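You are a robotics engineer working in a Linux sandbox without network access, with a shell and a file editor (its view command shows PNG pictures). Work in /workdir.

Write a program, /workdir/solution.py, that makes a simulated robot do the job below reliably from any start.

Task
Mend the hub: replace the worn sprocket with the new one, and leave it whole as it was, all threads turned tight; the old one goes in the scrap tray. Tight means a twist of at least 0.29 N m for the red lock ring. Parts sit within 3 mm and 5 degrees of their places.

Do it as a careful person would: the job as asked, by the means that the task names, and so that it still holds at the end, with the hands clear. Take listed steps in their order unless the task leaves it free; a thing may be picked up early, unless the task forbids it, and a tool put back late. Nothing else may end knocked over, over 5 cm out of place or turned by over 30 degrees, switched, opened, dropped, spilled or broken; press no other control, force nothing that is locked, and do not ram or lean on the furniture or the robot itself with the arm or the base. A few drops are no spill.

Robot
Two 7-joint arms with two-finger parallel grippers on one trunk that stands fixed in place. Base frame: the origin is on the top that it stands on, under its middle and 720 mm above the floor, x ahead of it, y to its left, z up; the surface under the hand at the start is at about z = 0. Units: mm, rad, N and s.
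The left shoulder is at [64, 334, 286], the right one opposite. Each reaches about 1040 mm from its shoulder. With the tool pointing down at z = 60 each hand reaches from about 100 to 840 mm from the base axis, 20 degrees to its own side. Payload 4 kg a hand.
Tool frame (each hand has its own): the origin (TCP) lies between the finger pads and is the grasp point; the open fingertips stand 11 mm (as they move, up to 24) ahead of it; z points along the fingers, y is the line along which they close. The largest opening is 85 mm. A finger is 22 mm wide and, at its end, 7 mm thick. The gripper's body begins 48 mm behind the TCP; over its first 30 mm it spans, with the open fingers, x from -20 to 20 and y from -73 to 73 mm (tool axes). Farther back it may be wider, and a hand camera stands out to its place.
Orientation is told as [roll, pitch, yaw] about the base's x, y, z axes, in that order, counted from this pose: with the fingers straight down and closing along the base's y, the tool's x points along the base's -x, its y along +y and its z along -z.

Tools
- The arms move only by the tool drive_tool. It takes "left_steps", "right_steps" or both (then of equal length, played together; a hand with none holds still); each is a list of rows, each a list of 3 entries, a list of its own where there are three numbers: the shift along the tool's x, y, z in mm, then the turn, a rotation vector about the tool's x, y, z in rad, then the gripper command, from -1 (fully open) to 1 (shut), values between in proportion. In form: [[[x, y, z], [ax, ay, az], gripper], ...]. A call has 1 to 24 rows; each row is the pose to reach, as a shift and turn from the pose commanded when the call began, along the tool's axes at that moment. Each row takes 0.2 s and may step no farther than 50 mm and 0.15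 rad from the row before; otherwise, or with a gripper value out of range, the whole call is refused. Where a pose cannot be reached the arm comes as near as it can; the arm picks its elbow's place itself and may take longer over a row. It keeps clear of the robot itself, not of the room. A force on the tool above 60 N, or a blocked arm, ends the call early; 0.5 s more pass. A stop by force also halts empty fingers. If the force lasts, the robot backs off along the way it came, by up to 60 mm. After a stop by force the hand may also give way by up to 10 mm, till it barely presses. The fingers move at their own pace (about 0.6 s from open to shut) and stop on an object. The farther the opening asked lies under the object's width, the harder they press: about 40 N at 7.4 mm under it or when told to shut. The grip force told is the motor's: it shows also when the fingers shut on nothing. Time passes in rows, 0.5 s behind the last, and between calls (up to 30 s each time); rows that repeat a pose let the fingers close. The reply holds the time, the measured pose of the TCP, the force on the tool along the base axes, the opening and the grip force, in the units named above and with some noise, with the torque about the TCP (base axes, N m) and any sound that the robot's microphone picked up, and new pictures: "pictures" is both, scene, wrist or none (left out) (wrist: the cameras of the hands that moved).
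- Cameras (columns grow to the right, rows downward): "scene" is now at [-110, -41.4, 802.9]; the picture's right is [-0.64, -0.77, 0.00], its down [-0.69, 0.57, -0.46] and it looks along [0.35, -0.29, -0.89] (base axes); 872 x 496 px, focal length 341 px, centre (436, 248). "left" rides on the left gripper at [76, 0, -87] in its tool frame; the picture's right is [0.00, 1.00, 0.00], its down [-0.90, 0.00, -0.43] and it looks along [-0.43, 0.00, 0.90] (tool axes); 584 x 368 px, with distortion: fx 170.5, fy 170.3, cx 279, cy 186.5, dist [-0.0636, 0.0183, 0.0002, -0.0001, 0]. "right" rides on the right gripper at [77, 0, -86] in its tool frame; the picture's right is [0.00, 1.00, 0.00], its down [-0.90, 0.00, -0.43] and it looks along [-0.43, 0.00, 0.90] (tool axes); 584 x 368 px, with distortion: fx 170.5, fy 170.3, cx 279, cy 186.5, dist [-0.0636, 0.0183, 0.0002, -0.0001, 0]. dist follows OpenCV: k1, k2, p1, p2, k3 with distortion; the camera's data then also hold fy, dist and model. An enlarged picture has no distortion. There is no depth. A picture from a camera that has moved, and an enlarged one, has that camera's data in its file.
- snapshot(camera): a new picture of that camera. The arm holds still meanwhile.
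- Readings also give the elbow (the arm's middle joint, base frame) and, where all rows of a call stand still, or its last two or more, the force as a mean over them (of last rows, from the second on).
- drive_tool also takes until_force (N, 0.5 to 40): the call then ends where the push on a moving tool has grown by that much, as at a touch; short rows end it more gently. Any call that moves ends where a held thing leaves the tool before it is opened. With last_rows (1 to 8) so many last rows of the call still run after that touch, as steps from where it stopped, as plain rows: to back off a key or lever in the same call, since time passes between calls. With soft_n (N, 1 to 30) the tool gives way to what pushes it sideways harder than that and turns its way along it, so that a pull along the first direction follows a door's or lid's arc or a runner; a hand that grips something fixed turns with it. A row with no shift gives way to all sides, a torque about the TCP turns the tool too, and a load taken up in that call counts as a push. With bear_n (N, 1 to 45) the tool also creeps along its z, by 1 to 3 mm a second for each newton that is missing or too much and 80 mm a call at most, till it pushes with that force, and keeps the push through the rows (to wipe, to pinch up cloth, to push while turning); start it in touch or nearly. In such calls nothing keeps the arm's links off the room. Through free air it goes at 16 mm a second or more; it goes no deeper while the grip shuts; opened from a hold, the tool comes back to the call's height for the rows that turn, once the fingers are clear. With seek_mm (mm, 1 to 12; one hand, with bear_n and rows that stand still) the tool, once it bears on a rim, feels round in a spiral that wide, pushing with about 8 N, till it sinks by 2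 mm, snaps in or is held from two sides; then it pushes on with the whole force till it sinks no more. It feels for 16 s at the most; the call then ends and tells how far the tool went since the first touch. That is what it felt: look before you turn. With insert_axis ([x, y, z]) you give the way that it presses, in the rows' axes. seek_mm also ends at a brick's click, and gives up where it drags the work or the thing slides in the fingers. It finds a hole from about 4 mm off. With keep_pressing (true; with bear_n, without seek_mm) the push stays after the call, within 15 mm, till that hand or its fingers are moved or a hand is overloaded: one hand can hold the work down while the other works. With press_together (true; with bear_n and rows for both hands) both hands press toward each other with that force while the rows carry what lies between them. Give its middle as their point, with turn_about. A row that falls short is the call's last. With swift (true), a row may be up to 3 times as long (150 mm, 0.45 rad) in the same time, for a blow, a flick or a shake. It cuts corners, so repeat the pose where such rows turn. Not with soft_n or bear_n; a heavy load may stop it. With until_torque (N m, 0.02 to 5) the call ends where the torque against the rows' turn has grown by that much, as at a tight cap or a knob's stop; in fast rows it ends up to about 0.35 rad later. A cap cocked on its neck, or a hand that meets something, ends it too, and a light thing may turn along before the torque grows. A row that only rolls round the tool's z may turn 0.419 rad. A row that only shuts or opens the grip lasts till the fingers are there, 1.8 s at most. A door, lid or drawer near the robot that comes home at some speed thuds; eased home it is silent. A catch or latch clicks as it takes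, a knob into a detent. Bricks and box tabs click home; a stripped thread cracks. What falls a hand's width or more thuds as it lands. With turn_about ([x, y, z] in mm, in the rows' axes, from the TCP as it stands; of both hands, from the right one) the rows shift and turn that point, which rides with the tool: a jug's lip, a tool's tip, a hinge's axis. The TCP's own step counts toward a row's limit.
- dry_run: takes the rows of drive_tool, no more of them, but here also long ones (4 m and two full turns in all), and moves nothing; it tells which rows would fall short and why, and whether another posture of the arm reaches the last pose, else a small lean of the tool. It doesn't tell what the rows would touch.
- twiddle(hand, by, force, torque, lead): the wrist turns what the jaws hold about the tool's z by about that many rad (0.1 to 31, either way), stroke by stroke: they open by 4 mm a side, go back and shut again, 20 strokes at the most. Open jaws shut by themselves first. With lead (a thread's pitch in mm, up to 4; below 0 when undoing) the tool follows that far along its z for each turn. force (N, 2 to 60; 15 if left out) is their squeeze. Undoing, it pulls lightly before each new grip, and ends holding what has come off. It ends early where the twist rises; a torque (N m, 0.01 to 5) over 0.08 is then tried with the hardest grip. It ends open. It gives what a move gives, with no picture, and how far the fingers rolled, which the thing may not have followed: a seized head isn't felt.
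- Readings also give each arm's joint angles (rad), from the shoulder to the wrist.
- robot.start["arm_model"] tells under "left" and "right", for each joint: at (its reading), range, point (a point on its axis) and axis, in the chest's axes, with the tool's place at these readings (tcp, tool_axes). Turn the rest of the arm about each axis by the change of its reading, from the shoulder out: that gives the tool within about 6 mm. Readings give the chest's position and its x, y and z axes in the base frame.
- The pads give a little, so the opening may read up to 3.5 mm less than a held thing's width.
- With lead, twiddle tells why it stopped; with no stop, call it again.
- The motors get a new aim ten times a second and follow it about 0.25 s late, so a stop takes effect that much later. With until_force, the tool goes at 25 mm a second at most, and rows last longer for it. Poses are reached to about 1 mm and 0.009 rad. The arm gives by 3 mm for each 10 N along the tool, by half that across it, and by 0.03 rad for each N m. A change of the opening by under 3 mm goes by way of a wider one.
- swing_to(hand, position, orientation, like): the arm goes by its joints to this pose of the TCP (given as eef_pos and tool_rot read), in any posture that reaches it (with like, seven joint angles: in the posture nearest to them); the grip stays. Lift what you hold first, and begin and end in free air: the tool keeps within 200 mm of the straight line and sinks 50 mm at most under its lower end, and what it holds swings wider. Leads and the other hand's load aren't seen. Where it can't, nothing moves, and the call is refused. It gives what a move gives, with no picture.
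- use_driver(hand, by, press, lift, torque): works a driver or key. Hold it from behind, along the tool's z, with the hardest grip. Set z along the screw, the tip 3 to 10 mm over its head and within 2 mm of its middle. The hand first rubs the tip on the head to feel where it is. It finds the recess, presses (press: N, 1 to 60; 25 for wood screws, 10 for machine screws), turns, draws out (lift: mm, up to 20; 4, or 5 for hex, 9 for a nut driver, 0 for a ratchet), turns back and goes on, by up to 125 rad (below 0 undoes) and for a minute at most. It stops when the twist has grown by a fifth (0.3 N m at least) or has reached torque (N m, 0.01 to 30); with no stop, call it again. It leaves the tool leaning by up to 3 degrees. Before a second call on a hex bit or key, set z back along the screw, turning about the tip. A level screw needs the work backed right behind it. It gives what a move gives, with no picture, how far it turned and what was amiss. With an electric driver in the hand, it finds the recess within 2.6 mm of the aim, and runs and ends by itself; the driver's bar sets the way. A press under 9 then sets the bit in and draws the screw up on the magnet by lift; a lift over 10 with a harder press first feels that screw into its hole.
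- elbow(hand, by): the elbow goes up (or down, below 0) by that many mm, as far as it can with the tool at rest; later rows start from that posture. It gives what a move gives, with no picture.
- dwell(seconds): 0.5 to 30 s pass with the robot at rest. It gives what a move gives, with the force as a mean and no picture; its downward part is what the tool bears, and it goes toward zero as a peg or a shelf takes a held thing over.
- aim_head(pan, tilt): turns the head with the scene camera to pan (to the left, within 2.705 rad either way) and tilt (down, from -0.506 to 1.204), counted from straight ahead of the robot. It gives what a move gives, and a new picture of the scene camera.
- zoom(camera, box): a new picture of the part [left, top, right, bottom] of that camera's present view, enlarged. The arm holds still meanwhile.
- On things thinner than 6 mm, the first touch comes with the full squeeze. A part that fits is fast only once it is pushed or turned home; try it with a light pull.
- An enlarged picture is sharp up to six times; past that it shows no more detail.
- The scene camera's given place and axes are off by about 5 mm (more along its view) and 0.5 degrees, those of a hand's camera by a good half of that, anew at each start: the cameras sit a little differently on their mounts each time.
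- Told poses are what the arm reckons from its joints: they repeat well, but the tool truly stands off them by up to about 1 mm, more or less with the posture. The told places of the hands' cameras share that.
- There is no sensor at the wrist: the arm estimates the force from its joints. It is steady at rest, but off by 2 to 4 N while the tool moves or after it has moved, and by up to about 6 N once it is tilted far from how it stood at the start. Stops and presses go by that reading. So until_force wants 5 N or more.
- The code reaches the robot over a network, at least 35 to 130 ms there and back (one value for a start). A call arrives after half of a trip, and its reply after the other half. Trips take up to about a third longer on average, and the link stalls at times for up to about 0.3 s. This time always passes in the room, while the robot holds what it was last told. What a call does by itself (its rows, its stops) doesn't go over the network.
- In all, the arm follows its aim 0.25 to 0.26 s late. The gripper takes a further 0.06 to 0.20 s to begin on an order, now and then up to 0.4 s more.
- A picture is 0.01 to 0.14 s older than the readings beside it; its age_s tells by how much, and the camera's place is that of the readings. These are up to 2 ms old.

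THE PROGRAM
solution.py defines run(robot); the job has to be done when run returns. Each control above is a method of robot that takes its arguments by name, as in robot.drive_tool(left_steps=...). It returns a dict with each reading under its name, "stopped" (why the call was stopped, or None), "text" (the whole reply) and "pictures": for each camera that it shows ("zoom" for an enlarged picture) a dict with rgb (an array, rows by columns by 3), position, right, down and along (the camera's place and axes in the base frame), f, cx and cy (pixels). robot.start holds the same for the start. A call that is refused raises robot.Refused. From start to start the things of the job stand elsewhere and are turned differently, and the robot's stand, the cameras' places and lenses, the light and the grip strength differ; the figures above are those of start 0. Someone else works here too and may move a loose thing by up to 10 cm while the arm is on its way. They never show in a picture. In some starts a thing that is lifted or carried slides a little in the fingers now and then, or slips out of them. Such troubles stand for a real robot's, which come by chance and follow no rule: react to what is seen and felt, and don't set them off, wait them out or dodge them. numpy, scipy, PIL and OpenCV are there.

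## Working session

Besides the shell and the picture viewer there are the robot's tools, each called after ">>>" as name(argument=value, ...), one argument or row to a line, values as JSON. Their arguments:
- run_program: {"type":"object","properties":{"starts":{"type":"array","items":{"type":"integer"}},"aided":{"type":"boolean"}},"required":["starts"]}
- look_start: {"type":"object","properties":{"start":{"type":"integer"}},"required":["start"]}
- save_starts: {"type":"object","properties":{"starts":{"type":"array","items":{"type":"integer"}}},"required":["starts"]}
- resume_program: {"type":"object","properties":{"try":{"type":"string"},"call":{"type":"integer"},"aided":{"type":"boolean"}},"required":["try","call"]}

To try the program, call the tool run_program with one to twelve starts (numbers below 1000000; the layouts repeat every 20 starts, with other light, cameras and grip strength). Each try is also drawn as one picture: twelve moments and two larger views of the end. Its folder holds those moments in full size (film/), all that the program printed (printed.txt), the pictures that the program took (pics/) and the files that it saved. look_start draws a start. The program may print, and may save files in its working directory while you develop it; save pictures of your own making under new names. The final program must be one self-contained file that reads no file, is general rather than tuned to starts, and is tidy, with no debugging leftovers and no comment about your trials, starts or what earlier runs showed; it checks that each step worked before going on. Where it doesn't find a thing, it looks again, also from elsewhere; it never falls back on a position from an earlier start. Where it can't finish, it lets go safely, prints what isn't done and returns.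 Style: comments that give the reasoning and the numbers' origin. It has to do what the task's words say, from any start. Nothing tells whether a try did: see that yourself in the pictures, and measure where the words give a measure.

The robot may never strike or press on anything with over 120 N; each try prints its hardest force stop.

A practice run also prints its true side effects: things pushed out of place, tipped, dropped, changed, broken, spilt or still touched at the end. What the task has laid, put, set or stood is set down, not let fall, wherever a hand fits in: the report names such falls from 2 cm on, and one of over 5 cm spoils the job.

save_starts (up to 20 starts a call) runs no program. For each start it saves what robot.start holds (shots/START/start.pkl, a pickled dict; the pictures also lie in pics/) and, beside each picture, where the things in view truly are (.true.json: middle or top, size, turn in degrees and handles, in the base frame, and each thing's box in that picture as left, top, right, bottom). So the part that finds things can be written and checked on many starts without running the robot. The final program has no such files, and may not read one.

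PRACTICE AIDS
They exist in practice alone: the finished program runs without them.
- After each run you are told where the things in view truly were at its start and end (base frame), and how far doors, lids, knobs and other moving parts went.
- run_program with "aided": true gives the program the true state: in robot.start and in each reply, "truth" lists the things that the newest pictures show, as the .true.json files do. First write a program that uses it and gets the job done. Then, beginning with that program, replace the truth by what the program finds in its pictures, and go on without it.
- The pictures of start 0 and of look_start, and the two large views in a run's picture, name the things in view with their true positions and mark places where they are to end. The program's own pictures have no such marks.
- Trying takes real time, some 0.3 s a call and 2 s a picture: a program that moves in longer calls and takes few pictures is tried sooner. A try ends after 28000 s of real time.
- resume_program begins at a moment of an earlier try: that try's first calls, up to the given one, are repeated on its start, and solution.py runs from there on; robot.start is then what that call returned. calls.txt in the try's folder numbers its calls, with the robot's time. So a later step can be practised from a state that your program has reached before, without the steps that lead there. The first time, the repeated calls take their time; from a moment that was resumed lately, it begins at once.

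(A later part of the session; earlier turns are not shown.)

```bash
cd /workdir/dev; cat src/p5*
```

```text
# ------------------------------------------------------------------------------------- moving and looking

class Body(Planner):
    """Moves the hands and finds the parts."""

    def __init__(self, robot):
        super().__init__()
        self.robot, self.state = robot, dict(robot.start)
        self.hand = None                            # the one hand that is away from its rest
        self.opening = dict.fromkeys(HANDS, 85.0)   # as last asked
        self.aim = None                             # the working hand's pose as last asked; rows count from it
        self.lenses = {camera: View(picture) for camera, picture in robot.start["pictures"].items()}
        self.riding = {hand: inverse(self.tool(hand)) @ self.lenses[hand].told for hand in HANDS}
        self.mounts = {}                            # of the cameras that have been calibrated

    def call(self, control, **arguments):
        try:
            reply = getattr(self.robot, control)(**arguments)
        except self.robot.Refused as refusal:
            log('REFUSED', control, refusal)  #DBG
            raise Trouble(f"{control} was refused: {refusal}") from None
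        self.state.update(reply)
        trace(self, control, arguments, reply)  #DBG
        return reply

    def tool(self, hand=None):
        hand = hand or self.hand
        return pose(self.state[hand + "_eef_pos"],
                    Rotation.from_euler("xyz", self.state[hand + "_tool_rot"]).as_matrix() @ DOWN)

    def angles(self, hand=None):
        return np.array(self.state[(hand or self.hand) + "_joint angles"])

    def rows(self, moves, hand=None):
        """The argument of drive_tool for moves of six numbers each."""
        hand = hand or self.hand
        grip = 1 - 2 * self.opening[hand] / 85
        return {hand + "_steps": [[list(map(float, move[:3])), list(map(float, move[3:])), grip] for move in moves]}

    def play(self, moves, **options):
        """Plays up to 24 moves; tells whether they were ended by the force asked."""
        stop = self.call("drive_tool", **self.rows(moves), **options)["stopped"]
        self.aim = self.aim @ nudge(moves[-1])
        miss = np.abs(six(inverse(self.tool()) @ self.aim))
        short = np.any(miss > [8, 8, 8, 0.06, 0.06, 0.06])
        if stop or short:
            self.aim = self.tool()
            if not (stop and options and "asked" in stop):
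                raise Trouble(stop or "the arm falls short of a pose")
        return bool(stop)

    def drive(self, *tools, step=30.0, **options):
        """Moves the tool in straight lines through poses, by step mm a row; tells whether it touched."""
        way = [self.aim]
        for tool in tools:
            move = six(inverse(way[-1]) @ tool)
            # The turn keeps pace with the shift as for a point 350 mm from the TCP.
            count = math.ceil(max(np.linalg.norm(move[:3]), 350 * np.linalg.norm(move[3:]), 1e-3) / step)
            way += [way[-1] @ nudge(move * (n + 1) / count) for n in range(count)]
        return any(self.play([six(inverse(self.aim) @ tool) for tool in way[first:first + 24]], **options)
                   for first in range(1, len(way), 24))

    def roll(self, angle, step=0.4, pitch=0.0):
        """Turns the tool about its z, by step a row, following a thread of that pitch."""
        count = math.ceil(abs(angle) / step)
        self.play(np.outer(np.arange(1, count + 1) * angle / count, [0, 0, pitch / (2 * math.pi), 0, 0, 1]))

    def set_fingers(self, opening):
        """Opens or shuts the hand and gives the width that it reads then."""
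        self.opening[self.hand] = opening
        self.play(np.zeros((2, 6)))
        return self.state[self.hand + "_gripper_width"]

    def retract(self):
        """Draws both hands up and back to their shoulders, out of the head's view and each other's way."""
        rows = {}
        for hand in HANDS:
            tool = self.tool(hand)
            out = (tool[:3, 3] - SHOULDER[hand]) * [1, 1, 0]
            rest = SHOULDER[hand] * [1, 1, 0] + 260 * out / np.linalg.norm(out) + 480 * UP
            rows.update(self.rows(np.linspace(0, np.r_[apply(inverse(tool), rest), 0, 0, 0], 21)[1:], hand))
        self.call("drive_tool", **rows)
        self.joints = {hand: self.angles(hand) for hand in HANDS}

    def swing(self, joints):
        position, axes = forward(self.hand, joints)[2:]
        stop = self.call("swing_to", hand=self.hand, position=position.tolist(), like=joints.tolist(),
                         orientation=Rotation.from_matrix(axes @ DOWN).as_euler("xyz").tolist())["stopped"]
        self.aim = self.tool()
        if stop:
            raise Trouble(stop)

    def travel(self, goal):
        """Brings the empty hand to a posture: straight up, across by the joints, and straight down."""
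        for choice in range(3):
            for stations in self.routes(self.hand, self.angles(), goal)[choice:choice + 1]:
                log('travel', forward(self.hand, stations[-1])[2], len(stations), goal)  #DBG
                with contextlib.suppress(Trouble):
                    rise = forward(self.hand, stations[0])[2][2] - self.tool()[2, 3]
                    if rise > 10:
                        self.drive(raised(self.aim, rise), step=40)
                    for a, b in zip(stations, stations[1:]):
                        # In swings of up to 1.5 rad the arm keeps to the way that was checked.
                        for joints in np.linspace(a, b, math.ceil(np.abs(b - a)[:6].max() / 1.5 + 1e-6) + 1)[1:]:
                            self.swing(joints)
                    self.drive(pose(*forward(self.hand, goal)[2:]), step=40)
                    return
                log('TRAVEL FAILED')  #DBG
        raise Trouble(f"the {self.hand} hand has no clear way")

    def use(self, hand):
        """Makes a hand, or none, the working one; the one that worked before goes to its rest."""
        if self.hand != hand:
            if self.hand:
                self.travel(self.joints[self.hand])
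            self.hand, self.aim = hand, hand and self.tool(hand)

    def reach(self, hand, tool, swivel, flip):
        """Brings a hand to hover over a pose."""
        self.use(hand)
        self.travel(backward(hand, hover(tool)[None], swivel, flip)[0])

    def snapshot(self, camera):
        picture = self.call("snapshot", camera=camera)["pictures"][camera]
        self.lenses[camera] = View(picture, self.mounts.get(camera, np.eye(4)))
        return self.lenses[camera]

    def zoom(self, camera, at, radius):
        """An enlarged picture of the disc of that radius about a pose."""
        lens, mount = copy.copy(self.lenses[camera]), self.mounts.get(camera, np.eye(4))
        if camera in HANDS:
            lens.pose = self.tool(camera) @ self.riding[camera] @ mount
        spots = lens.project(apply(at, radius * around(12)))
        half = np.clip((np.ptp(spots, axis=0) / lens.size).max(), 1 / 6, 1) * lens.size / 2
        middle = np.clip((spots.min(0) + spots.max(0)) / 2, half, lens.size - half)
        box = np.r_[middle - half, middle + half].tolist()
        return View(self.call("zoom", camera=camera, box=box)["pictures"]["zoom"], mount)

    def in_tray(self, at):
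        return TRAY in self.at and np.abs(apply(inverse(self.at[TRAY]), at[:3, 3])[:2]).max() < 90

    def tops(self, part, at):
        """The heights that a part's top can have where it lies flat."""
        if part is TRAY or apart(at, self.hub) > 8:
            return [part.height + TRAY_FLOOR * (part is not TRAY and self.in_tray(at))] + [ON_REST] * (part is NEW)
        return [ON_HUB[part]] + [ON_HUB[RING] + THREAD] * (part is RING)

    def measure(self, camera, part, guess):
        """The pose of a part that lies within 25 mm of a guess, or None if it is not seen there."""
        view, close = self.zoom(camera, guess, part.radius + 20), camera == self.hand
        found = recognise(view, part, [guess, *search(view, part, [guess], 25, 1.25 if close else 2.0)])
        if found is None:
            return None
        # Its direction is surer than its distance, so a part that lies flat is slid along the line of sight
        # to its known height. From afar the distance is off by up to 20 mm.
        top = min(self.tops(part, found), key=lambda z: abs(z - found[2, 3])) if close else guess[2, 3]
        if tilt_of(found) < FLAT and abs(found[2, 3] - top) < (4.5 if close else 30):
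            ray = found[:3, 3] - view.pose[:3, 3]
            found = level(found[:3, 3] + ray * (top - found[2, 3]) / ray[2], top, yaw_of(found))
        log('measure', camera, part.name, show(found), truth(self, part, found))  #DBG
        return aligned(found, guess, part) if found[2, 3] > part.height - 8 else None

    def sight(self, camera, part, planes, half):
        """Searches a new picture for a part on some planes, within half of their origins; None if in vain."""
        guesses = search(self.snapshot(camera), part, planes, half, 4.0 if part is TRAY else 2.5, count=4)
        return next((at for at in (self.measure(camera, part, guess) for guess in guesses) if at is not None), None)

    def nearby(self, part):
        """Planes about a part's last place, at the heights and slopes at which it can come to lie on the things."""
        xy = self.at[part][:2, 3]
        if part is TRAY:
            return [level(xy, TRAY.height)]
        slopes = np.vstack([np.zeros(3), 0.3 * around(8), 0.6 * around(12)])
        return [level(xy, z) @ pose(axes=turn(slope)) for z in np.arange(part.height, 110, 19) for slope in slopes]

    def locate(self, part):
        """Measures a part with the working hand's camera, also if it was moved by up to 130 mm; gives how far."""
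        old = self.at[part]
        found = self.measure(self.hand, part, old)
        if found is None:
            found = self.sight(self.hand, part, self.nearby(part), 130)
        if found is None:
            raise Lost(part)
        self.at[part] = aligned(found, old, part)
        return np.linalg.norm(apply(self.at[part], part.face) - apply(old, part.face), axis=1).max()

    def scan(self, part, tops):
        """Searches the whole bench for a part: with the head, from the resting hands, with the head turned aside."""
        pan, tilt = self.robot.start["head pan, tilt"]
        looks = [(camera, None) for camera in ("scene", *HANDS)] + [("scene", by) for by in (0, 0.5, -0.5, 1, -1)]
        for camera, aside in looks:
            if aside is not None:
                self.call("aim_head", pan=float(np.clip(pan + aside, -2.7, 2.7)), tilt=min(tilt, 1.2))
            found = self.sight(camera, part, [level((450, 0), top) for top in tops], 650)
            if found is None and part in self.at:
                found = self.sight(camera, part, self.nearby(part), 130)
            if found is not None:
                self.at[part] = found
                return
        raise Trouble(f"the {part.name} is nowhere to be seen")

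    def calibrate(self, hand, part):
        """Finds how a hand's camera sits on its mount, from three views of a plate that lies flat."""
        at = self.at[part]
        aims = [at @ pose(axes=axes) @ nudge([0, 0, -130, 0, 0, n * SIXTH / 2])
                for axes in [DOWN] + [grip[:3, :3] for grip in grips(part)] for n in range(12)]
        options = self.options(np.array([rolled(aim, np.linspace(0, 4, 9)) for aim in aims]), {hand: 0.0})
        if not options:
            raise Trouble(f"the {hand} hand cannot look at the {part.name}")
        _, _, n, swivel, flip = min(options, key=lambda option: option[0] + 0.2 * (option[2] >= 12))
        self.use(hand)
        self.travel(backward(hand, aims[n][None], swivel, flip)[0])
        self.locate(part)
        views = [self.zoom(hand, self.at[part], part.radius + 20)]
        for _ in range(2):
            self.roll(2.0)
            views.append(self.zoom(hand, self.at[part], part.radius + 20))
        fits = [recognise(view, part, search(view, part, [self.at[part]], 20, 1.25)) for view in views]
        if all(found is not None for found in fits):
            mount, flat = fit_mount(views, part, fits, level(self.at[part][:2, 3], at[2, 3], yaw_of(self.at[part])))
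            log('calibrate', hand, six(mount) * [1, 1, 1, 57, 57, 57], show(flat), truth(self, part, flat))  #DBG
            if np.linalg.norm(mount[:3, 3]) < 12:   # four times what a camera is said to be off by
                self.mounts[hand], self.at[part] = mount, flat
                return
        self.failed.append((hand, aims[n]))
        raise Trouble(f"the {hand} camera's views of the {part.name} disagree")
```

```bash
cd /workdir/dev; cat src/p6*; cat dbg.py drop.py flip.py
```

```text
# ----------------------------------------------------------------------------------------------- the job

class Job(Body):
    """The steps of the repair."""

    def __init__(self, robot):
        super().__init__(robot)
        self.load = None    # the part in the working hand
        self.held = None    # its pose in the tool frame
        self.loose = False  # whether the ring has come off and not been screwed on since
        self.borne = 0.0    # the greatest twist that it has borne since then

    def survey(self):
        """Finds the parts and the free room with the head, and then the hub's exact place with a hand."""
        self.scan(GUARD, [ON_HUB[GUARD]])
        view, self.hub = self.lenses["scene"], self.at[GUARD]
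        self.at.update({part: raised(self.hub, ON_HUB[part] - ON_HUB[GUARD]) for part in (WORN, RING)})
        self.scan(NEW, [ON_REST])
        self.scan(TRAY, [TRAY.height])
        things = [[*self.at[part][:2, 3], z, radius]
                  for part, z, radius in ((GUARD, 40, 100), (NEW, 15, 80), (TRAY, 12, 130))]
        self.room = Room(view, self.hub, np.vstack([things, MAST_BALLS, *COLUMN_BALLS.values(),
                                                    *(arm_balls(hand, self.joints[hand]) for hand in HANDS)]))
        self.calibrate(self.plan_strokes(-1)[0], GUARD)
        # What the head was off by at the hub, it was off by everywhere.
        shift, self.hub = self.at[GUARD][:3, 3] - self.hub[:3, 3], self.at[GUARD]
        self.mounts["scene"] = inverse(view.told) @ pose(shift) @ view.pose
        self.room.cells += shift
        self.at.update({part: pose(shift) @ self.at[part] for part in (NEW, TRAY)})
        self.at.update({part: raised(self.hub, ON_HUB[part] - ON_HUB[GUARD]) for part in (WORN, RING)})
        # The guard needs more room than the ring, so it has the first choice of a place.
        plan = self.plan_take(GUARD, "bench", self.handicaps())
        if plan is None:
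            raise Trouble("there is no room on the bench for the chain guard")
        self.kept = plan[-1]

    def handicaps(self):
        """A change of hands costs time, more so with a camera to calibrate; but a hand that fails gives way."""
        return {hand: 0.3 * (hand != self.hand) + 0.4 * (hand not in self.mounts)
                + 0.25 * sum(failed == hand for failed, _ in self.failed) for hand in HANDS}

    def prepare(self, hand, part):
        """Calibrates a hand's camera before its first use, on the guard if the hand gets there."""
        if hand not in self.mounts:
            try:
                self.calibrate(hand, GUARD)
            except Trouble:
                self.calibrate(hand, GUARD if part is RING else part)

    # ---- taking and putting

    def grasp(self, part, tool, opening):
        """Lowers the open fingers from just above a pose to it, and shuts them on the part."""
        corners = apply(tool, np.array([[x, 0, finger_reach(grip_width(part))] for x in (-11, 11)]))
        tool = raised(tool, max(-corners[:, 2].min(), 0))       # a thin part lies flat on the bench
        self.drive(raised(tool, 14 if part is RING else 7), step=15)
        if self.drive(tool, step=3.5, until_force=TOUCH) and self.tool()[2, 3] > tool[2, 3] + 2:
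            raise Trouble(f"the fingers came down on top of the {part.name}")
        self.squeeze(part, opening)

    def squeeze(self, part, opening):
        width = self.set_fingers(opening)
        log('width', part.name, width)  #DBG
        if abs(width - grip_width(part)) > 4:
            raise Trouble(f"the fingers missed the {part.name}")

    def take(self, part, place):
        """Grips a part so that it can be brought to its place."""
        if part is RING and self.on_hub(RING):
            self.unscrew()
        else:
            # Where no grip will do for the whole way, the part is first put by, and taken anew from there.
            plan = self.plan_take(part, place, self.handicaps()) or self.plan_take(part, "bench", self.handicaps())
            if plan is None:
                raise Trouble(f"no hand gets at the {part.name}")
            hand, grip, swivel, flip, _ = plan
            log('take', part.name, hand, show(self.at[part] @ grip), swivel, flip)  #DBG
            self.prepare(hand, part)
            self.reach(hand, self.at[part] @ grip, swivel, flip)
            self.set_fingers(free_width(part))
            # Someone may move the part while the arm is on its way, so look once more from close by.
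            for height in (30, 0):
                if self.locate(part) > 30:
                    raise Trouble(f"the {part.name} has been moved")
                if height:
                    self.drive(raised(self.at[part] @ grip, height))
            self.grasp(part, self.at[part] @ grip, 0.0)
        self.load, self.held = part, inverse(self.tool()) @ self.at[part]

    def carry(self, *poses, **options):
        """Moves the load through poses; tells whether it touched something."""
        try:
            return self.drive(*(at @ inverse(self.held) for at in poses), **options)
        finally:
            self.at[self.load] = self.tool() @ self.held

    def holding(self):
        return self.state[self.hand + "_gripper_width"] > grip_width(self.load) - 6

    def check_load(self):
        """Measures how the load sits in the fingers, as it may have slid."""
        part, expected = self.load, self.tool() @ self.held
        view = self.zoom(self.hand, expected, part.radius + 10)
        # It can slide across the line between the fingers, and tip about that line.
        tipped = [self.tool() @ nudge([0, 0, 12, 0, angle, 0]) @ pose(-12 * UP) @ self.held
                  for angle in np.linspace(-0.45, 0.45, 7)]
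        found = recognise(view, part, [expected, *search(view, part, tipped, 15, 1.25, count=2)])
        if found is None or not self.holding():
            raise Trouble(f"the {part.name} is not seen in the fingers")
        self.at[part] = aligned(found, expected, part)
        log('load', part.name, show(found), 'slid', six(inverse(expected) @ self.at[part]) * [1, 1, 1, 57, 57, 57], truth(self, part, found))  #DBG
        self.held = inverse(self.tool()) @ self.at[part]

    def choose_way(self, place):
        """The poses of the load on its best way to a place, of those that the arm says it can follow."""
        goals, goal_costs = self.goals(self.load, place)
        ways, way_costs = self.carries(self.load, self.at[self.load], goals)
        tools, joints = ways @ inverse(self.held), self.angles()
        # The arm shifts its elbow as it needs to, but not far: the present swivel and half of it are rated.
        arm_costs = [self.rate(self.hand, tools[:, 2:], share * joints[2], np.sign(joints[5])) for share in (1, 0.5, 0)]
        costs = goal_costs + way_costs + np.min(arm_costs, 0)
        for n in np.argsort(costs)[:8]:
            if costs[n] < np.inf:
                rows = self.rows([six(inverse(self.aim) @ tool) for tool in tools[n, 1:-1]])
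                if self.hand + " hand would fall short" not in self.call("dry_run", **rows):
                    log('way', place, show(ways[n, -2]), costs[n])  #DBG
                    return ways[n, :-1]
        raise Trouble(f"the {self.load.name} cannot be brought to the {place} in this grip")

    def aim_at_hub(self, goal):
        """Corrects a goal on the hub by a look from where the load was seen, so that the camera's errors cancel."""
        mark, at = (GUARD, self.hub) if self.load is RING else (AXLE, level(self.hub[:2, 3], AXLE_SHOULDER))
        found, share = fit(self.zoom(self.hand, at, mark.radius + 12), mark, at, SLIDE)
        log('aim', mark.name, found[:2, 3] - self.hub[:2, 3], 'share %.2f' % share)  #DBG
        return level(found[:2, 3], goal[2, 3], yaw_of(goal)) if share > SEEN and apart(found, at) < 4 else goal

    def put(self, place):
        """Carries the load to a place and lowers it till it touches; lets go only where it then sits right."""
        part = self.load
        # The pins leave a plate 2.6 degrees of play either way, so later tries turn it by about that.
        for twist in (0.0, 0.0, 0.03, -0.03, 0.0):
            way = self.choose_way(place)
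            if self.carry(way[1], step=5, until_force=25):
                raise Trouble(f"the {part.name} does not come free")
            self.check_load()
            self.carry(*way[2:-1], step=22)
            self.check_load()
            goal = way[-1] @ level((0, 0), 0, twist)
            if place == "hub":
                goal = self.aim_at_hub(goal)
            elif place == "tray":
                if self.locate(TRAY) > 15:
                    continue
                goal = level(self.at[TRAY][:2, 3], goal[2, 3], yaw_of(goal))
            clear = AXLE_TOP + 4 if place == "hub" else TRAY.height + 5
            self.carry(level(goal[:2, 3], clear + part.height, yaw_of(goal)), step=15)
            # The arm gives by 3 mm for 10 N, so the aim lies that much deeper than the seat.
            self.carry(raised(goal, -3.0), step=2.5, until_force=TOUCH)
            log('down', show(self.at[part]), 'over goal %.1f' % (self.at[part][2, 3] - goal[2, 3]))  #DBG
            if self.at[part][2, 3] < goal[2, 3] + SLACK[part]:
                self.at[part] = goal
                return self.release()
            if place == "bench":
                self.bumps.append([*goal[:2, 3], part.radius, TRAY.height])
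        raise Trouble(f"the {part.name} does not go down at the {place}")

    def release(self):
        part, self.load = self.load, None
        self.set_fingers(free_width(part))
        self.drive(raised(self.aim, 18), step=6)
        self.drive(raised(self.aim, 45))

    def lies_at(self, part, place):
        """Tells whether a part, as last seen, lies flat at its place on the "hub", in the "tray" or on the "bench"."""
        at = self.at[part]
        if tilt_of(at) > FLAT:
            return False
        if place == "hub":
            low, high = ON_HUB[part] - 4, ON_HUB[part] + (THREAD + 3 if part is RING else 1)
            return self.on_hub(part) and low < at[2, 3] < high
        if place == "tray":
            return self.in_tray(at) and at[2, 3] < part.height + TRAY_FLOOR + SLACK[part]
        # A part that slipped may have come to lie in the tray, on another part or under the hub's rim.
        return not self.in_tray(at) and at[2, 3] < part.height + 5 and apart(at, self.hub) > part.radius + 90

    def move(self, part, place):
        """Brings a part to the "hub", the "tray" or the "bench", and sees that it lies there."""
        if not self.lies_at(part, place):
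            self.take(part, place)
            self.put(place)
            self.locate(part)
            if not self.lies_at(part, place):
                raise Trouble(f"the {part.name} does not lie right at the {place}")

    # ---- the thread

    def plan_strokes(self, sense):
        """The hand, first tool pose, swivel and flip for strokes on the ring; sense is 1 to tighten, -1 to undo."""
        ring = level(self.hub[:2, 3], self.at[RING][2, 3], yaw_of(self.hub))
        ways = np.array([rolled(ring @ grip, np.linspace(0, sense * STROKE, 9)) for grip in grips(RING)])
        options = self.options(ways, self.handicaps())
        if not options:
            raise Trouble("no hand can turn the lock ring")
        _, hand, n, swivel, flip = options[0]
        return hand, ways[n, 0], swivel, flip

    def strokes(self, sense, count):
        """Before each of so many strokes, sets the open fingers around the ring with the wrist wound back."""
        hand, first, swivel, flip = self.plan_strokes(sense)
        self.prepare(hand, RING)
        self.reach(hand, first, swivel, flip)
        self.set_fingers(free_width(RING))
        self.drive(raised(first, 40))
        # The guard is bigger than the ring and so tells the axle's place better, as this hand reckons it.
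        self.locate(GUARD)
        if not self.lies_at(GUARD, "hub"):
            raise Trouble("the chain guard does not sit on the hub")
        first[:2, 3] = self.at[GUARD][:2, 3]
        for n in range(count):
            first[2, 3] = self.at[RING][2, 3] + RING_HOLD
            if n == 0:
                self.drive(raised(first, 16), step=15)
                if self.drive(first, step=4, until_force=TOUCH):
                    raise Trouble("the fingers came down on top of the lock ring")
            else:
                self.set_fingers(free_width(RING))
                self.roll(-self.rolled_since(first, sense))
                self.drive(first)
            yield n

    def rolled_since(self, first, sense):
        """The tool's roll from a pose, which lies between a little under 0 and a stroke in that sense."""
        return sense * (wrap(sense * yaw_of(inverse(first) @ self.aim) - STROKE / 2) + STROKE / 2)

    def follow(self, angle):
        """Books a turn of the ring, which goes down as it is tightened."""
        top = np.clip(self.at[RING][2, 3] - angle * PITCH / (2 * math.pi), ON_HUB[RING], ON_HUB[RING] + THREAD)
        self.at[RING] = level(self.hub[:2, 3], top)

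    def unscrew(self):
        """Undoes the ring till a light pull lifts it, and ends holding it."""
        for _ in self.strokes(-1, 12):
            self.squeeze(RING, 0.0)
            self.roll(-STROKE, pitch=PITCH)
            self.follow(-STROKE)
            if self.at[RING][2, 3] > ON_HUB[RING] + THREAD - 0.5:
                low = self.aim
                if not self.drive(raised(low, 7), step=2, until_force=TOUCH + 2):
                    self.at[RING], self.loose = raised(self.at[RING], self.tool()[2, 3] - low[2, 3]), True
                    return
                self.drive(low)
        raise Trouble("the lock ring does not come off")

    def twist(self):
        """Turns on by a small step and reads the torque against that; a reading is off by about 0.1 N m."""
        self.roll(0.025)
        return self.state[self.hand + "_wrist_torque"][2]

    def prove(self):
        """Turns the ring on in small steps with the hardest grip, and notes the greatest twist that it bore.

        What the open fingers read is the reading's offset. The pads slip early on the corners of the ring's
        twelve flats, so the steps go on till they have passed a whole flat (0.52 rad) and some more.
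        """
        offset = np.mean([self.twist() for _ in range(4)])
        self.squeeze(RING, 0.0)
        twists = [0.0, 0.0]
        while len(twists) < 34 and self.borne < FIRM_TWIST:
            twists.append(self.twist() - offset)
            self.borne = max(self.borne, np.mean(twists[-3:]))
        log('twists', offset, np.round(twists, 2))  #DBG

    def tighten(self):
        """Screws the ring home and ends open. Six strokes take it there unless the pads slip."""
        self.borne = 0.0
        for _ in self.strokes(1, 10):
            start, self.loose = self.aim, False
            if self.at[RING][2, 3] < ON_HUB[RING] + 0.1:
                self.prove()
                if self.borne >= PROVEN_TWIST:
                    break
                self.set_fingers(free_width(RING))
            # Asked 4 mm under the ring's width, the pads press lightly, and slip at the seat before they do harm.
            self.squeeze(RING, grip_width(RING) - 4)
            self.roll(STROKE - self.rolled_since(start, 1), 0.3, PITCH)
            self.follow(STROKE)
        self.set_fingers(free_width(RING))

    def turn_over(self):
        """Turns the ring over on the bench in two quarter turns; between them it stands on its edge."""
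        self.move(RING, "bench")
        lying, standing, free = RING.height / 2, RING.radius, RING.radius + 20
        # The hand swings about the ring's middle, and leans less to the side of its camera. It holds the ring
        # with the fingers' lower corners, so that they stay off the bench.
        swings = np.array([[pose(z * UP, turn([0, math.radians(lean), 0]) @ DOWN) @ pose((aside, 0, -17))
                            for z, lean in ((start, 50), (free, 50), (free, 5), (free, -40), (end, -40))]
                           for aside, start, end in ((6, lying, standing), (-6, standing, lying))])
        ways = np.array([level(self.at[RING][:2, 3], 0, n * SIXTH / 2) @ np.vstack(swings) for n in range(12)])
        options = self.options(ways, self.handicaps())
        if not options:
            raise Trouble("no hand can turn the lock ring over")
        _, hand, n, swivel, flip = options[0]
        self.prepare(hand, RING)
        self.reach(hand, ways[n, 0], swivel, flip)
        self.set_fingers(free_width(RING))
        self.drive(ways[n, 1])
        if self.locate(RING) > 30:
            raise Trouble("the lock ring has been moved")
        for first, *aloft, last in level(self.at[RING][:2, 3], 0, n * SIXTH / 2) @ swings:
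            # The open fingers stay beside the standing ring, so it cannot fall over while the hand swings back.
            self.drive(raised(first, 5), step=20)
            self.drive(first, step=2.5, until_force=TOUCH)
            self.squeeze(RING, 0.0)
            self.drive(*aloft, step=20)
            self.drive(raised(last, -2), step=2.5, until_force=TOUCH)
            self.set_fingers(free_width(RING))
        self.drive(raised(self.aim, 45), step=10)

    def fit_ring(self):
        """Sets the ring on and tightens it; one that does not take, or jams above its seat, comes off again."""
        self.move(RING, "hub")
        # Right side up it rests on its thread. Upside down, as a slip may leave it, it sinks straight to its seat.
        if self.loose and self.at[RING][2, 3] < ON_HUB[RING] + THREAD / 2:
            self.turn_over()
            raise Trouble("the lock ring was upside down")
        self.tighten()
        self.drive(raised(self.aim, 40))
        self.locate(RING)
        if self.borne < PROVEN_TWIST or self.at[RING][2, 3] > ON_HUB[RING] + THREAD / 2:
            self.move(RING, "bench")
            raise Trouble("the lock ring does not go tight on its seat")

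    # ---- when something goes wrong

    def let_go(self):
        """Frees the hand without a fall: what it holds is set down on the bench, or at worst right below."""
        if self.hand is None:
            return
        self.failed.append((self.hand, self.tool()))
        if self.load and self.holding():
            with contextlib.suppress(Trouble):
                self.put("bench")
        if self.load and self.holding():
            with contextlib.suppress(Trouble):
                self.carry(raised(self.at[self.load], -self.at[self.load][2, 3]), step=4, until_force=TOUCH)
        # Fingers that may stand in a plate's holes must not open wider than these.
        self.load = None
        self.set_fingers(max(self.opening[self.hand], free_width(WORN)))
        self.drive(raised(self.aim, max(160 - self.aim[2, 3], 0)), step=10, until_force=25)

    def find_again(self, part):
        """Looks for a part from where the hand is; else, and after each third failure, with the head."""
        if self.hand in self.mounts and apart(self.tool(), self.at[part]) < 200 and len(self.failed) % 3:
            for rise in (0, 90):
                with contextlib.suppress(Trouble):
                    self.drive(raised(self.aim, rise))
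                    return self.locate(part)
        self.use(None)
        self.scan(part, {part.height, ON_HUB.get(part, part.height)} | ({ON_REST} if part is NEW else set()))

    def insist(self, step, part, *arguments):
        """Does a step; after a mishap it frees the hand, finds the part anew and tries again."""
        self.failed = []
        for tries_left in reversed(range(7)):
            try:
                return step(*arguments)
            except Trouble as trouble:
                log('TROUBLE', trouble)  #DBG
                print('trouble at %.0f s:' % self.state['time'], trouble)  #DBG
                with contextlib.suppress(Trouble):
                    self.let_go()
                if not tries_left:
                    raise
                lost = trouble.part if isinstance(trouble, Lost) else None
                for thing in dict.fromkeys([lost, part]):
                    if thing and self.room:
                        self.find_again(thing)


def run(robot):
    job = Job(robot)
    steps = [("find the parts", job.survey, None)]
    steps += [(f"bring the {part.name} to the {place}", job.move, part, part, place) for part, place in
              ((RING, "bench"), (GUARD, "bench"), (WORN, "tray"), (NEW, "hub"), (GUARD, "hub"))]
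    steps += [("screw the lock ring on tight", job.fit_ring, RING)]
    try:
        job.retract()
        while steps:
            log('STEP', steps[0][0])  #DBG
            job.insist(*steps[0][1:])
            steps.pop(0)
        print(f"The hub is mended; its lock ring bore a twist of {job.borne:.2f} N m.")
    except Trouble as trouble:
        print(f"Stopped: {trouble}. Not done: {'; '.join(step[0] for step in steps)}.")
    with contextlib.suppress(Trouble):
        job.use(None)
    print('time %.0f' % job.state['time'])  #DBG


LOG = open('log.txt', 'w')
np.set_printoptions(precision=2, suppress=True, linewidth=200)
def log(*a): print(*a, file=LOG, flush=True)
def show(at): return '%s yaw %.1f tilt %s' % (at[:3, 3].round(1), math.degrees(yaw_of(at)), np.degrees(at[:2, 2]).round(1))
def trace(self, control, arguments, reply):
    self.count = getattr(self, 'count', 0) + 1
    h, s = self.hand or 'left', self.state
    if control in ('drive_tool', 'swing_to'):
        log('   #%d %.1f' % (self.count, s['time']), control[:5], len(arguments.get(h + '_steps', [])), h[0], s[h + '_eef_pos'], s[h + '_tool_rot'], 'F', s[h + '_force'],
            'Tz', s[h + '_wrist_torque'][2], 'w', s[h + '_gripper_width'], s[h + '_gripper_force'], np.round(s[h + '_joint angles'], 2) if control == 'swing_to' or len(arguments.get(h + '_steps', [])) > 8 else '',
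            (reply.get('stopped') or '')[:90], [x for x in reply['text'].split('\n') if 'sound' in x or 'micro' in x or 'hear' in x] or '')
    elif control == 'dry_run' and 'short' in reply['text']: log('   #%d dry' % self.count, reply['text'][:200])
    elif control in ('zoom', 'snapshot', 'aim_head'): log('   #%d' % self.count, control, arguments.get('camera'))
def truth(self, part, found):
    for t in self.state.get('truth') or []:
        if part.name in t['name'] and 'centre' in t:
            return 'ERR %s yaw %.1f true tilt %s' % ((apply(found, np.array([0, 0, -part.height / 2])) - t['centre']).round(1), math.degrees(wrap(yaw_of(found) - math.radians(t['yaw']), part.period)) if part.period else 0, t['tilt'])
    return ''
_trace = trace
def trace(self, control, arguments, reply):
    _trace(self, control, arguments, reply)
    if self.state['time'] > LIMIT: raise RuntimeError('watchdog')
LIMIT = 750

import random
LIMIT = 1500
_play, _move = Body.play, Job.move
def move(self, part, place):
    if not hasattr(self, 'rnd'):
        self.rnd = random.Random(int(np.asarray(self.robot.start['pictures']['scene']['rgb'], np.int64).sum()) + SEED); self.dropped = set()
    if (part.name, place) not in self.dropped:
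        self.dropped.add((part.name, place))
        self.fuse = self.rnd.randint(4, 27) if self.rnd.random() < CHANCE.get(part.name, 0.6) else None
    return _move(self, part, place)
def play(self, moves, **options):
    if self.load and getattr(self, 'fuse', None) is not None:
        if self.fuse > len(moves): self.fuse -= len(moves)
        else:
            k, self.fuse = self.fuse, None
            _play(self, moves[:k], **options)
            part = self.load
            log('DROP', part.name, show(self.tool() @ self.held))
            print('DROP', part.name, (self.tool() @ self.held)[:3, 3].round())
            self.set_fingers(free_width(part)); self.call('dwell', seconds=0.5); self.set_fingers(0.0)
            raise Trouble('the held thing left the tool')
    return _play(self, moves, **options)
Body.play, Job.move = play, move
CHANCE = {'lock ring': 0.9}
SEED = 0

LIMIT = 1100
_fit_ring = Job.fit_ring
def fit_ring(self):
    if not hasattr(self, 'flipped'):
        self.flipped = True
        log('FLIP'); self.turn_over(); self.locate(RING); log('FLIPPED')
    return _fit_ring(self)
Job.fit_ring = fit_ring
```

```bash
cd /workdir/dev; cat x3.py; ls ../runs | tail -8; for d in ../runs/027* ../runs/028*; do echo == $d; cat $d/printed.txt | cut -c1-250 | tail -20; cut -c1-260 $d/log.txt | tail -20; done
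```

```text
def run(robot):
    b = Job.__new__(Job); b.robot = robot; b.state = dict(robot.start); b.hand = 'left'; b.opening = dict.fromkeys(HANDS, 80.0); b.aim = b.tool()
    print(b.angles(), b.tool()[:3, 3])
    if b.tool()[2, 3] < 200:
        rest = np.array([0.34, -0.1, -0.25, 1.39, -0.03, 1.84, 2.54])
        for name, goal in (('lift160', lifted('left', b.angles(), 160)), ('lift260', lifted('left', b.angles(), 260)), ('tenth', b.angles() + 0.15 * (rest - b.angles()))):
            try: b.swing(goal); print(name, 'ok', b.angles(), b.tool()[:3, 3], b.state['time']); break
            except Trouble as t: print(name, t)
    else:
        rest = np.array([1.91, -0.44, 0.96, 1.42, 0.38, 1.96, 2.29])
    for step in (1.5, 0.75, 0.4):
        a = b.angles()
        try:
            for joints in np.linspace(a, rest, math.ceil(np.abs(rest - a)[:6].max() / step + 1e-6) + 1)[1:]:
                b.swing(joints); print(step, joints, b.angles(), b.tool()[:3, 3], b.state['time'])
            break
        except Trouble as t: print(step, joints, forward('left', joints)[2], t)
026_start27
026_start30
026_start31
026_start35
026_start36
026_start38
027_start38
028_start31
== ../runs/027_start38
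[ 1.28  1.14 -1.34  1.9   1.53  1.73  0.56] [  28.4 -133.5  111.5]
lift160 swing_to was refused: it found no way there; nothing moved
lift260 swing_to was refused: it found no way there; nothing moved
tenth ok [ 1.18  0.94 -1.11  1.8   1.29  1.7   0.87] [ 148.7 -105.4  153. ] 321.8
1.5 [ 0.34 -0.1  -0.25  1.39 -0.03  1.84  2.54] [ 0.32 -0.09 -0.27  1.38 -0.03  1.84  2.54] [272.5 172.2 481.6] 327.4
REFUSED swing_to it found no way there; nothing moved
REFUSED swing_to it found no way there; nothing moved
   #1 321.8 swing 0 l [148.7, -105.4, 153.0] [0.342, -0.625, -0.571] F [-1.5, -2.4, 0.0] Tz 0.06 w 80.0 0.0 [ 1.18  0.94 -1.11  1.8   1.29  1.7   0.87]  
   #2 327.4 swing 0 l [272.5, 172.2, 481.6] [-0.005, -0.007, 0.011] F [-2.0, 0.1, 1.0] Tz -0.06 w 80.0 0.0 [ 0.32 -0.09 -0.27  1.38 -0.03  1.84  2.54]  
== ../runs/028_start31
[ 0.88  0.64  0.1   0.78 -1.84 -0.74  0.63] [ 742.7 -119.1  662.9]
1.5 [ 1.4   0.1   0.53  1.1  -0.73  0.61  1.46] [ 345.5  -230.74  789.89] swing_to was refused: it found no way there; nothing moved
0.75 [ 1.14  0.37  0.31  0.94 -1.29 -0.06  1.04] [ 1.14  0.36  0.32  0.95 -1.28 -0.06  1.04] [ 520.1 -255.7  856.4] 273.4
0.75 [ 1.4   0.1   0.53  1.1  -0.73  0.61  1.46] [ 345.5  -230.74  789.89] swing_to was refused: it found no way there; nothing moved
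0.4 [ 1.27  0.23  0.43  1.02 -1.01  0.28  1.25] [ 413.66 -264.04  847.7 ] swing_to was refused: it found no way there; nothing moved
REFUSED swing_to it found no way there; nothing moved
   #1 273.4 swing 0 l [520.1, -255.7, 856.4] [2.709, 1.237, -1.269] F [1.5, -0.5, -0.8] Tz -0.04 w 79.6 0.1 [ 1.14  0.36  0.32  0.95 -1.28 -0.06  1.04]  
REFUSED swing_to it found no way there; nothing moved
REFUSED swing_to it found no way there; nothing moved
```

```bash
cd /workdir/dev; grep -c "TRAVEL FAILED" ../runs/02[0-6]*/log.txt 2>/dev/null | grep -v ":0"; cat t14.py; cat t20.py | head -60
```

```text
../runs/024_start243/log.txt:1
../runs/024_start265/log.txt:1
../runs/025_start31/log.txt:15
../runs/026_start35/log.txt:3
../runs/026_start38/log.txt:9
from t9 import *
def sim(P,part,place,hc,state):
    t0=time.time()
    plan=P.plan_take(part,place,hc)
    if not plan: return 'FAIL '+part.name,None
    hand,grip,sw,fl,goal=plan
    q0=backward(hand,hover(P.at[part]@grip)[None],sw,fl)[0]
    r=P.routes(hand,state.get(hand,P.joints[hand]),q0)
    g,gc=P.goals(part,place); w,wc=P.carries(part,P.at[part],g); c=P.rate(hand,w@grip,sw,fl); k=np.argmin(c+gc+wc)
    q=backward(hand,w[k]@grip,sw,fl); state.clear(); state[hand]=q[-2]
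    o='%s %s %.1f%s r%d j%.2f c%d,%d'%(part.name[:2],hand[0].upper(),sw,'+-'[fl<0],len(r),joint_room(q),*P.gaps(hand,q))+(' @%d'%apart(g[k],P.hub) if place=='bench' else '')
    if time.time()-t0>2: o+=' T%d'%(time.time()-t0)
    P.at[part]=g[k]; return o,hand
for i in map(int,sys.argv[1:]) if sys.argv[1:] else range(20,40):
    P=setup(20+i%20)
    if i>=100:
        st=pickle.load(open(f'../shots/{i}/start.pkl','rb'))
        for h in HANDS:
            out=(np.array(st[h+'_eef_pos'])-SHOULDER[h])*[1,1,0]; j=st[h+'_joint angles']
            P.joints[h]=backward(h,pose(SHOULDER[h]*[1,1,0]+260*out/np.linalg.norm(out)+480*UP,DOWN)[None],j[2]*0.7,1)[0]
    t=S(20+i%20)['state']
    hc={h:0 for h in HANDS}; st={}
    o=P.options(np.array([rolled(P.at[RING]@g,np.linspace(0,-STROKE,9)) for g in grips(RING)]),hc)
    out=['%s %.2f'%(o[0][1][0],o[0][0]) if o else 'NOSTROKE']; hc={h:0.7*(h!=o[0][1]) for h in HANDS}
    P.kept=P.plan_take(GUARD,'bench',hc)[-1]
    for part,place in((RING,'bench'),(GUARD,'bench'),(WORN,'tray'),(NEW,'hub'),(GUARD,'hub'),(RING,'hub')):
        t,hand=sim(P,part,place,hc,st); out.append(t); hc={h:0.3*(h!=hand) for h in HANDS}
    print(i,' | '.join(out),flush=True)
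# planning in layouts that were not seen: the scene shifted against the robot, and mirrored
from t9 import *
import itertools
def variant(i,d,mirror):
    P=setup(i); d=np.r_[d,0.]; T=pose(d); P.room.cells=P.room.cells+d
    P.at={k:T@v for k,v in P.at.items()}; P.hub=P.at[GUARD]
    if mirror:
        M=np.diag([1,-1,1,1.]); P.at={k:M@v@M for k,v in P.at.items()}; P.hub=P.at[GUARD]
        P.room.cells=(P.room.cells*[1,-1,1])[:,::-1]; P.room.ranges={k:v[:,::-1] for k,v in P.room.ranges.items()}
        old=dict(P.joints)
        for h in HANDS:
            o=HANDS[h=='left']; t=forward(o,old[o])[2]*[1,-1,1]
            P.joints[h]=backward(h,pose(t,DOWN)[None],0.0,1)[0]
    fixed=np.vstack([MAST_BALLS,*COLUMN_BALLS.values()])
    ok=min(gap(np.array([[*P.at[k][:2,3],z,r]]),fixed)[0] for k,z,r in ((GUARD,60,82),(NEW,20,73),(TRAY,20,100)))>-5 and P.room.gap(np.vstack([fixed]+[arm_balls(h,P.joints[h]) for h in HANDS])).min()>-25
    return P if ok else None
def job(P):
    hc={h:0 for h in HANDS}; out=[]
    o=P.options(np.array([rolled(P.at[RING]@g,np.linspace(0,-STROKE,9)) for g in grips(RING)]),hc)
    if not o: return 'NOSTROKE'
    out.append('%s%.1f'%(o[0][1][0],o[0][0])); hc={h:0.7*(h!=o[0][1]) for h in HANDS}
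    k=P.plan_take(GUARD,'bench',hc)
    if not k: return out[0]+' NOGUARD'
    P.kept=k[-1]
    for part,place in((RING,'bench'),(GUARD,'bench'),(WORN,'tray'),(NEW,'hub'),(GUARD,'hub'),(RING,'hub')):
        if part is RING and place=='bench':   # the grip is the one in which the last stroke ends
            _,hand,n,sw,fl=o[0]; grip=grips(RING)[n]@nudge([0,0,0,0,0,-STROKE]); g,gc=P.goals(RING,'bench'); w,wc=P.carries(RING,P.at[RING],g)
            c=gc+wc+np.min([P.rate(hand,(w@grip)[:,2:],s*sw,fl) for s in (1,.5,0)],0)
            if c.min()==np.inf: return ' '.join(out)+' NORINGSPOT'
            P.at[RING]=g[c.argmin()]; out.append('%.1f'%c.min()); continue
        for again in range(3):
            plan=P.plan_take(part,place,hc)
            if plan: break
            plan=P.plan_take(part,'bench',hc) if place!='bench' else None
            if not plan or again==2: return ' '.join(out)+' FAIL '+part.name
            P.at[part]=plan[-1]; out.append('via')
        hand,grip,sw,fl,goal=plan
        r=P.routes(hand,P.joints[hand],backward(hand,hover(P.at[part]@grip)[None],sw,fl)[0])
        out.append(hand[0].upper()+'!'*(not r)); P.at[part]=goal; hc={h:0.3*(h!=hand) for h in HANDS}
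    return ' '.join(out)
if __name__=='__main__':
  for i in map(int,sys.argv[1:]):
    for d in itertools.product((-100,-50,0,50,100),repeat=2):
        P=variant(i,d,(d[0]+d[1])%100==50)
        if P: print(i,d,P.hub[:2,3].round(),job(P),flush=True)
```

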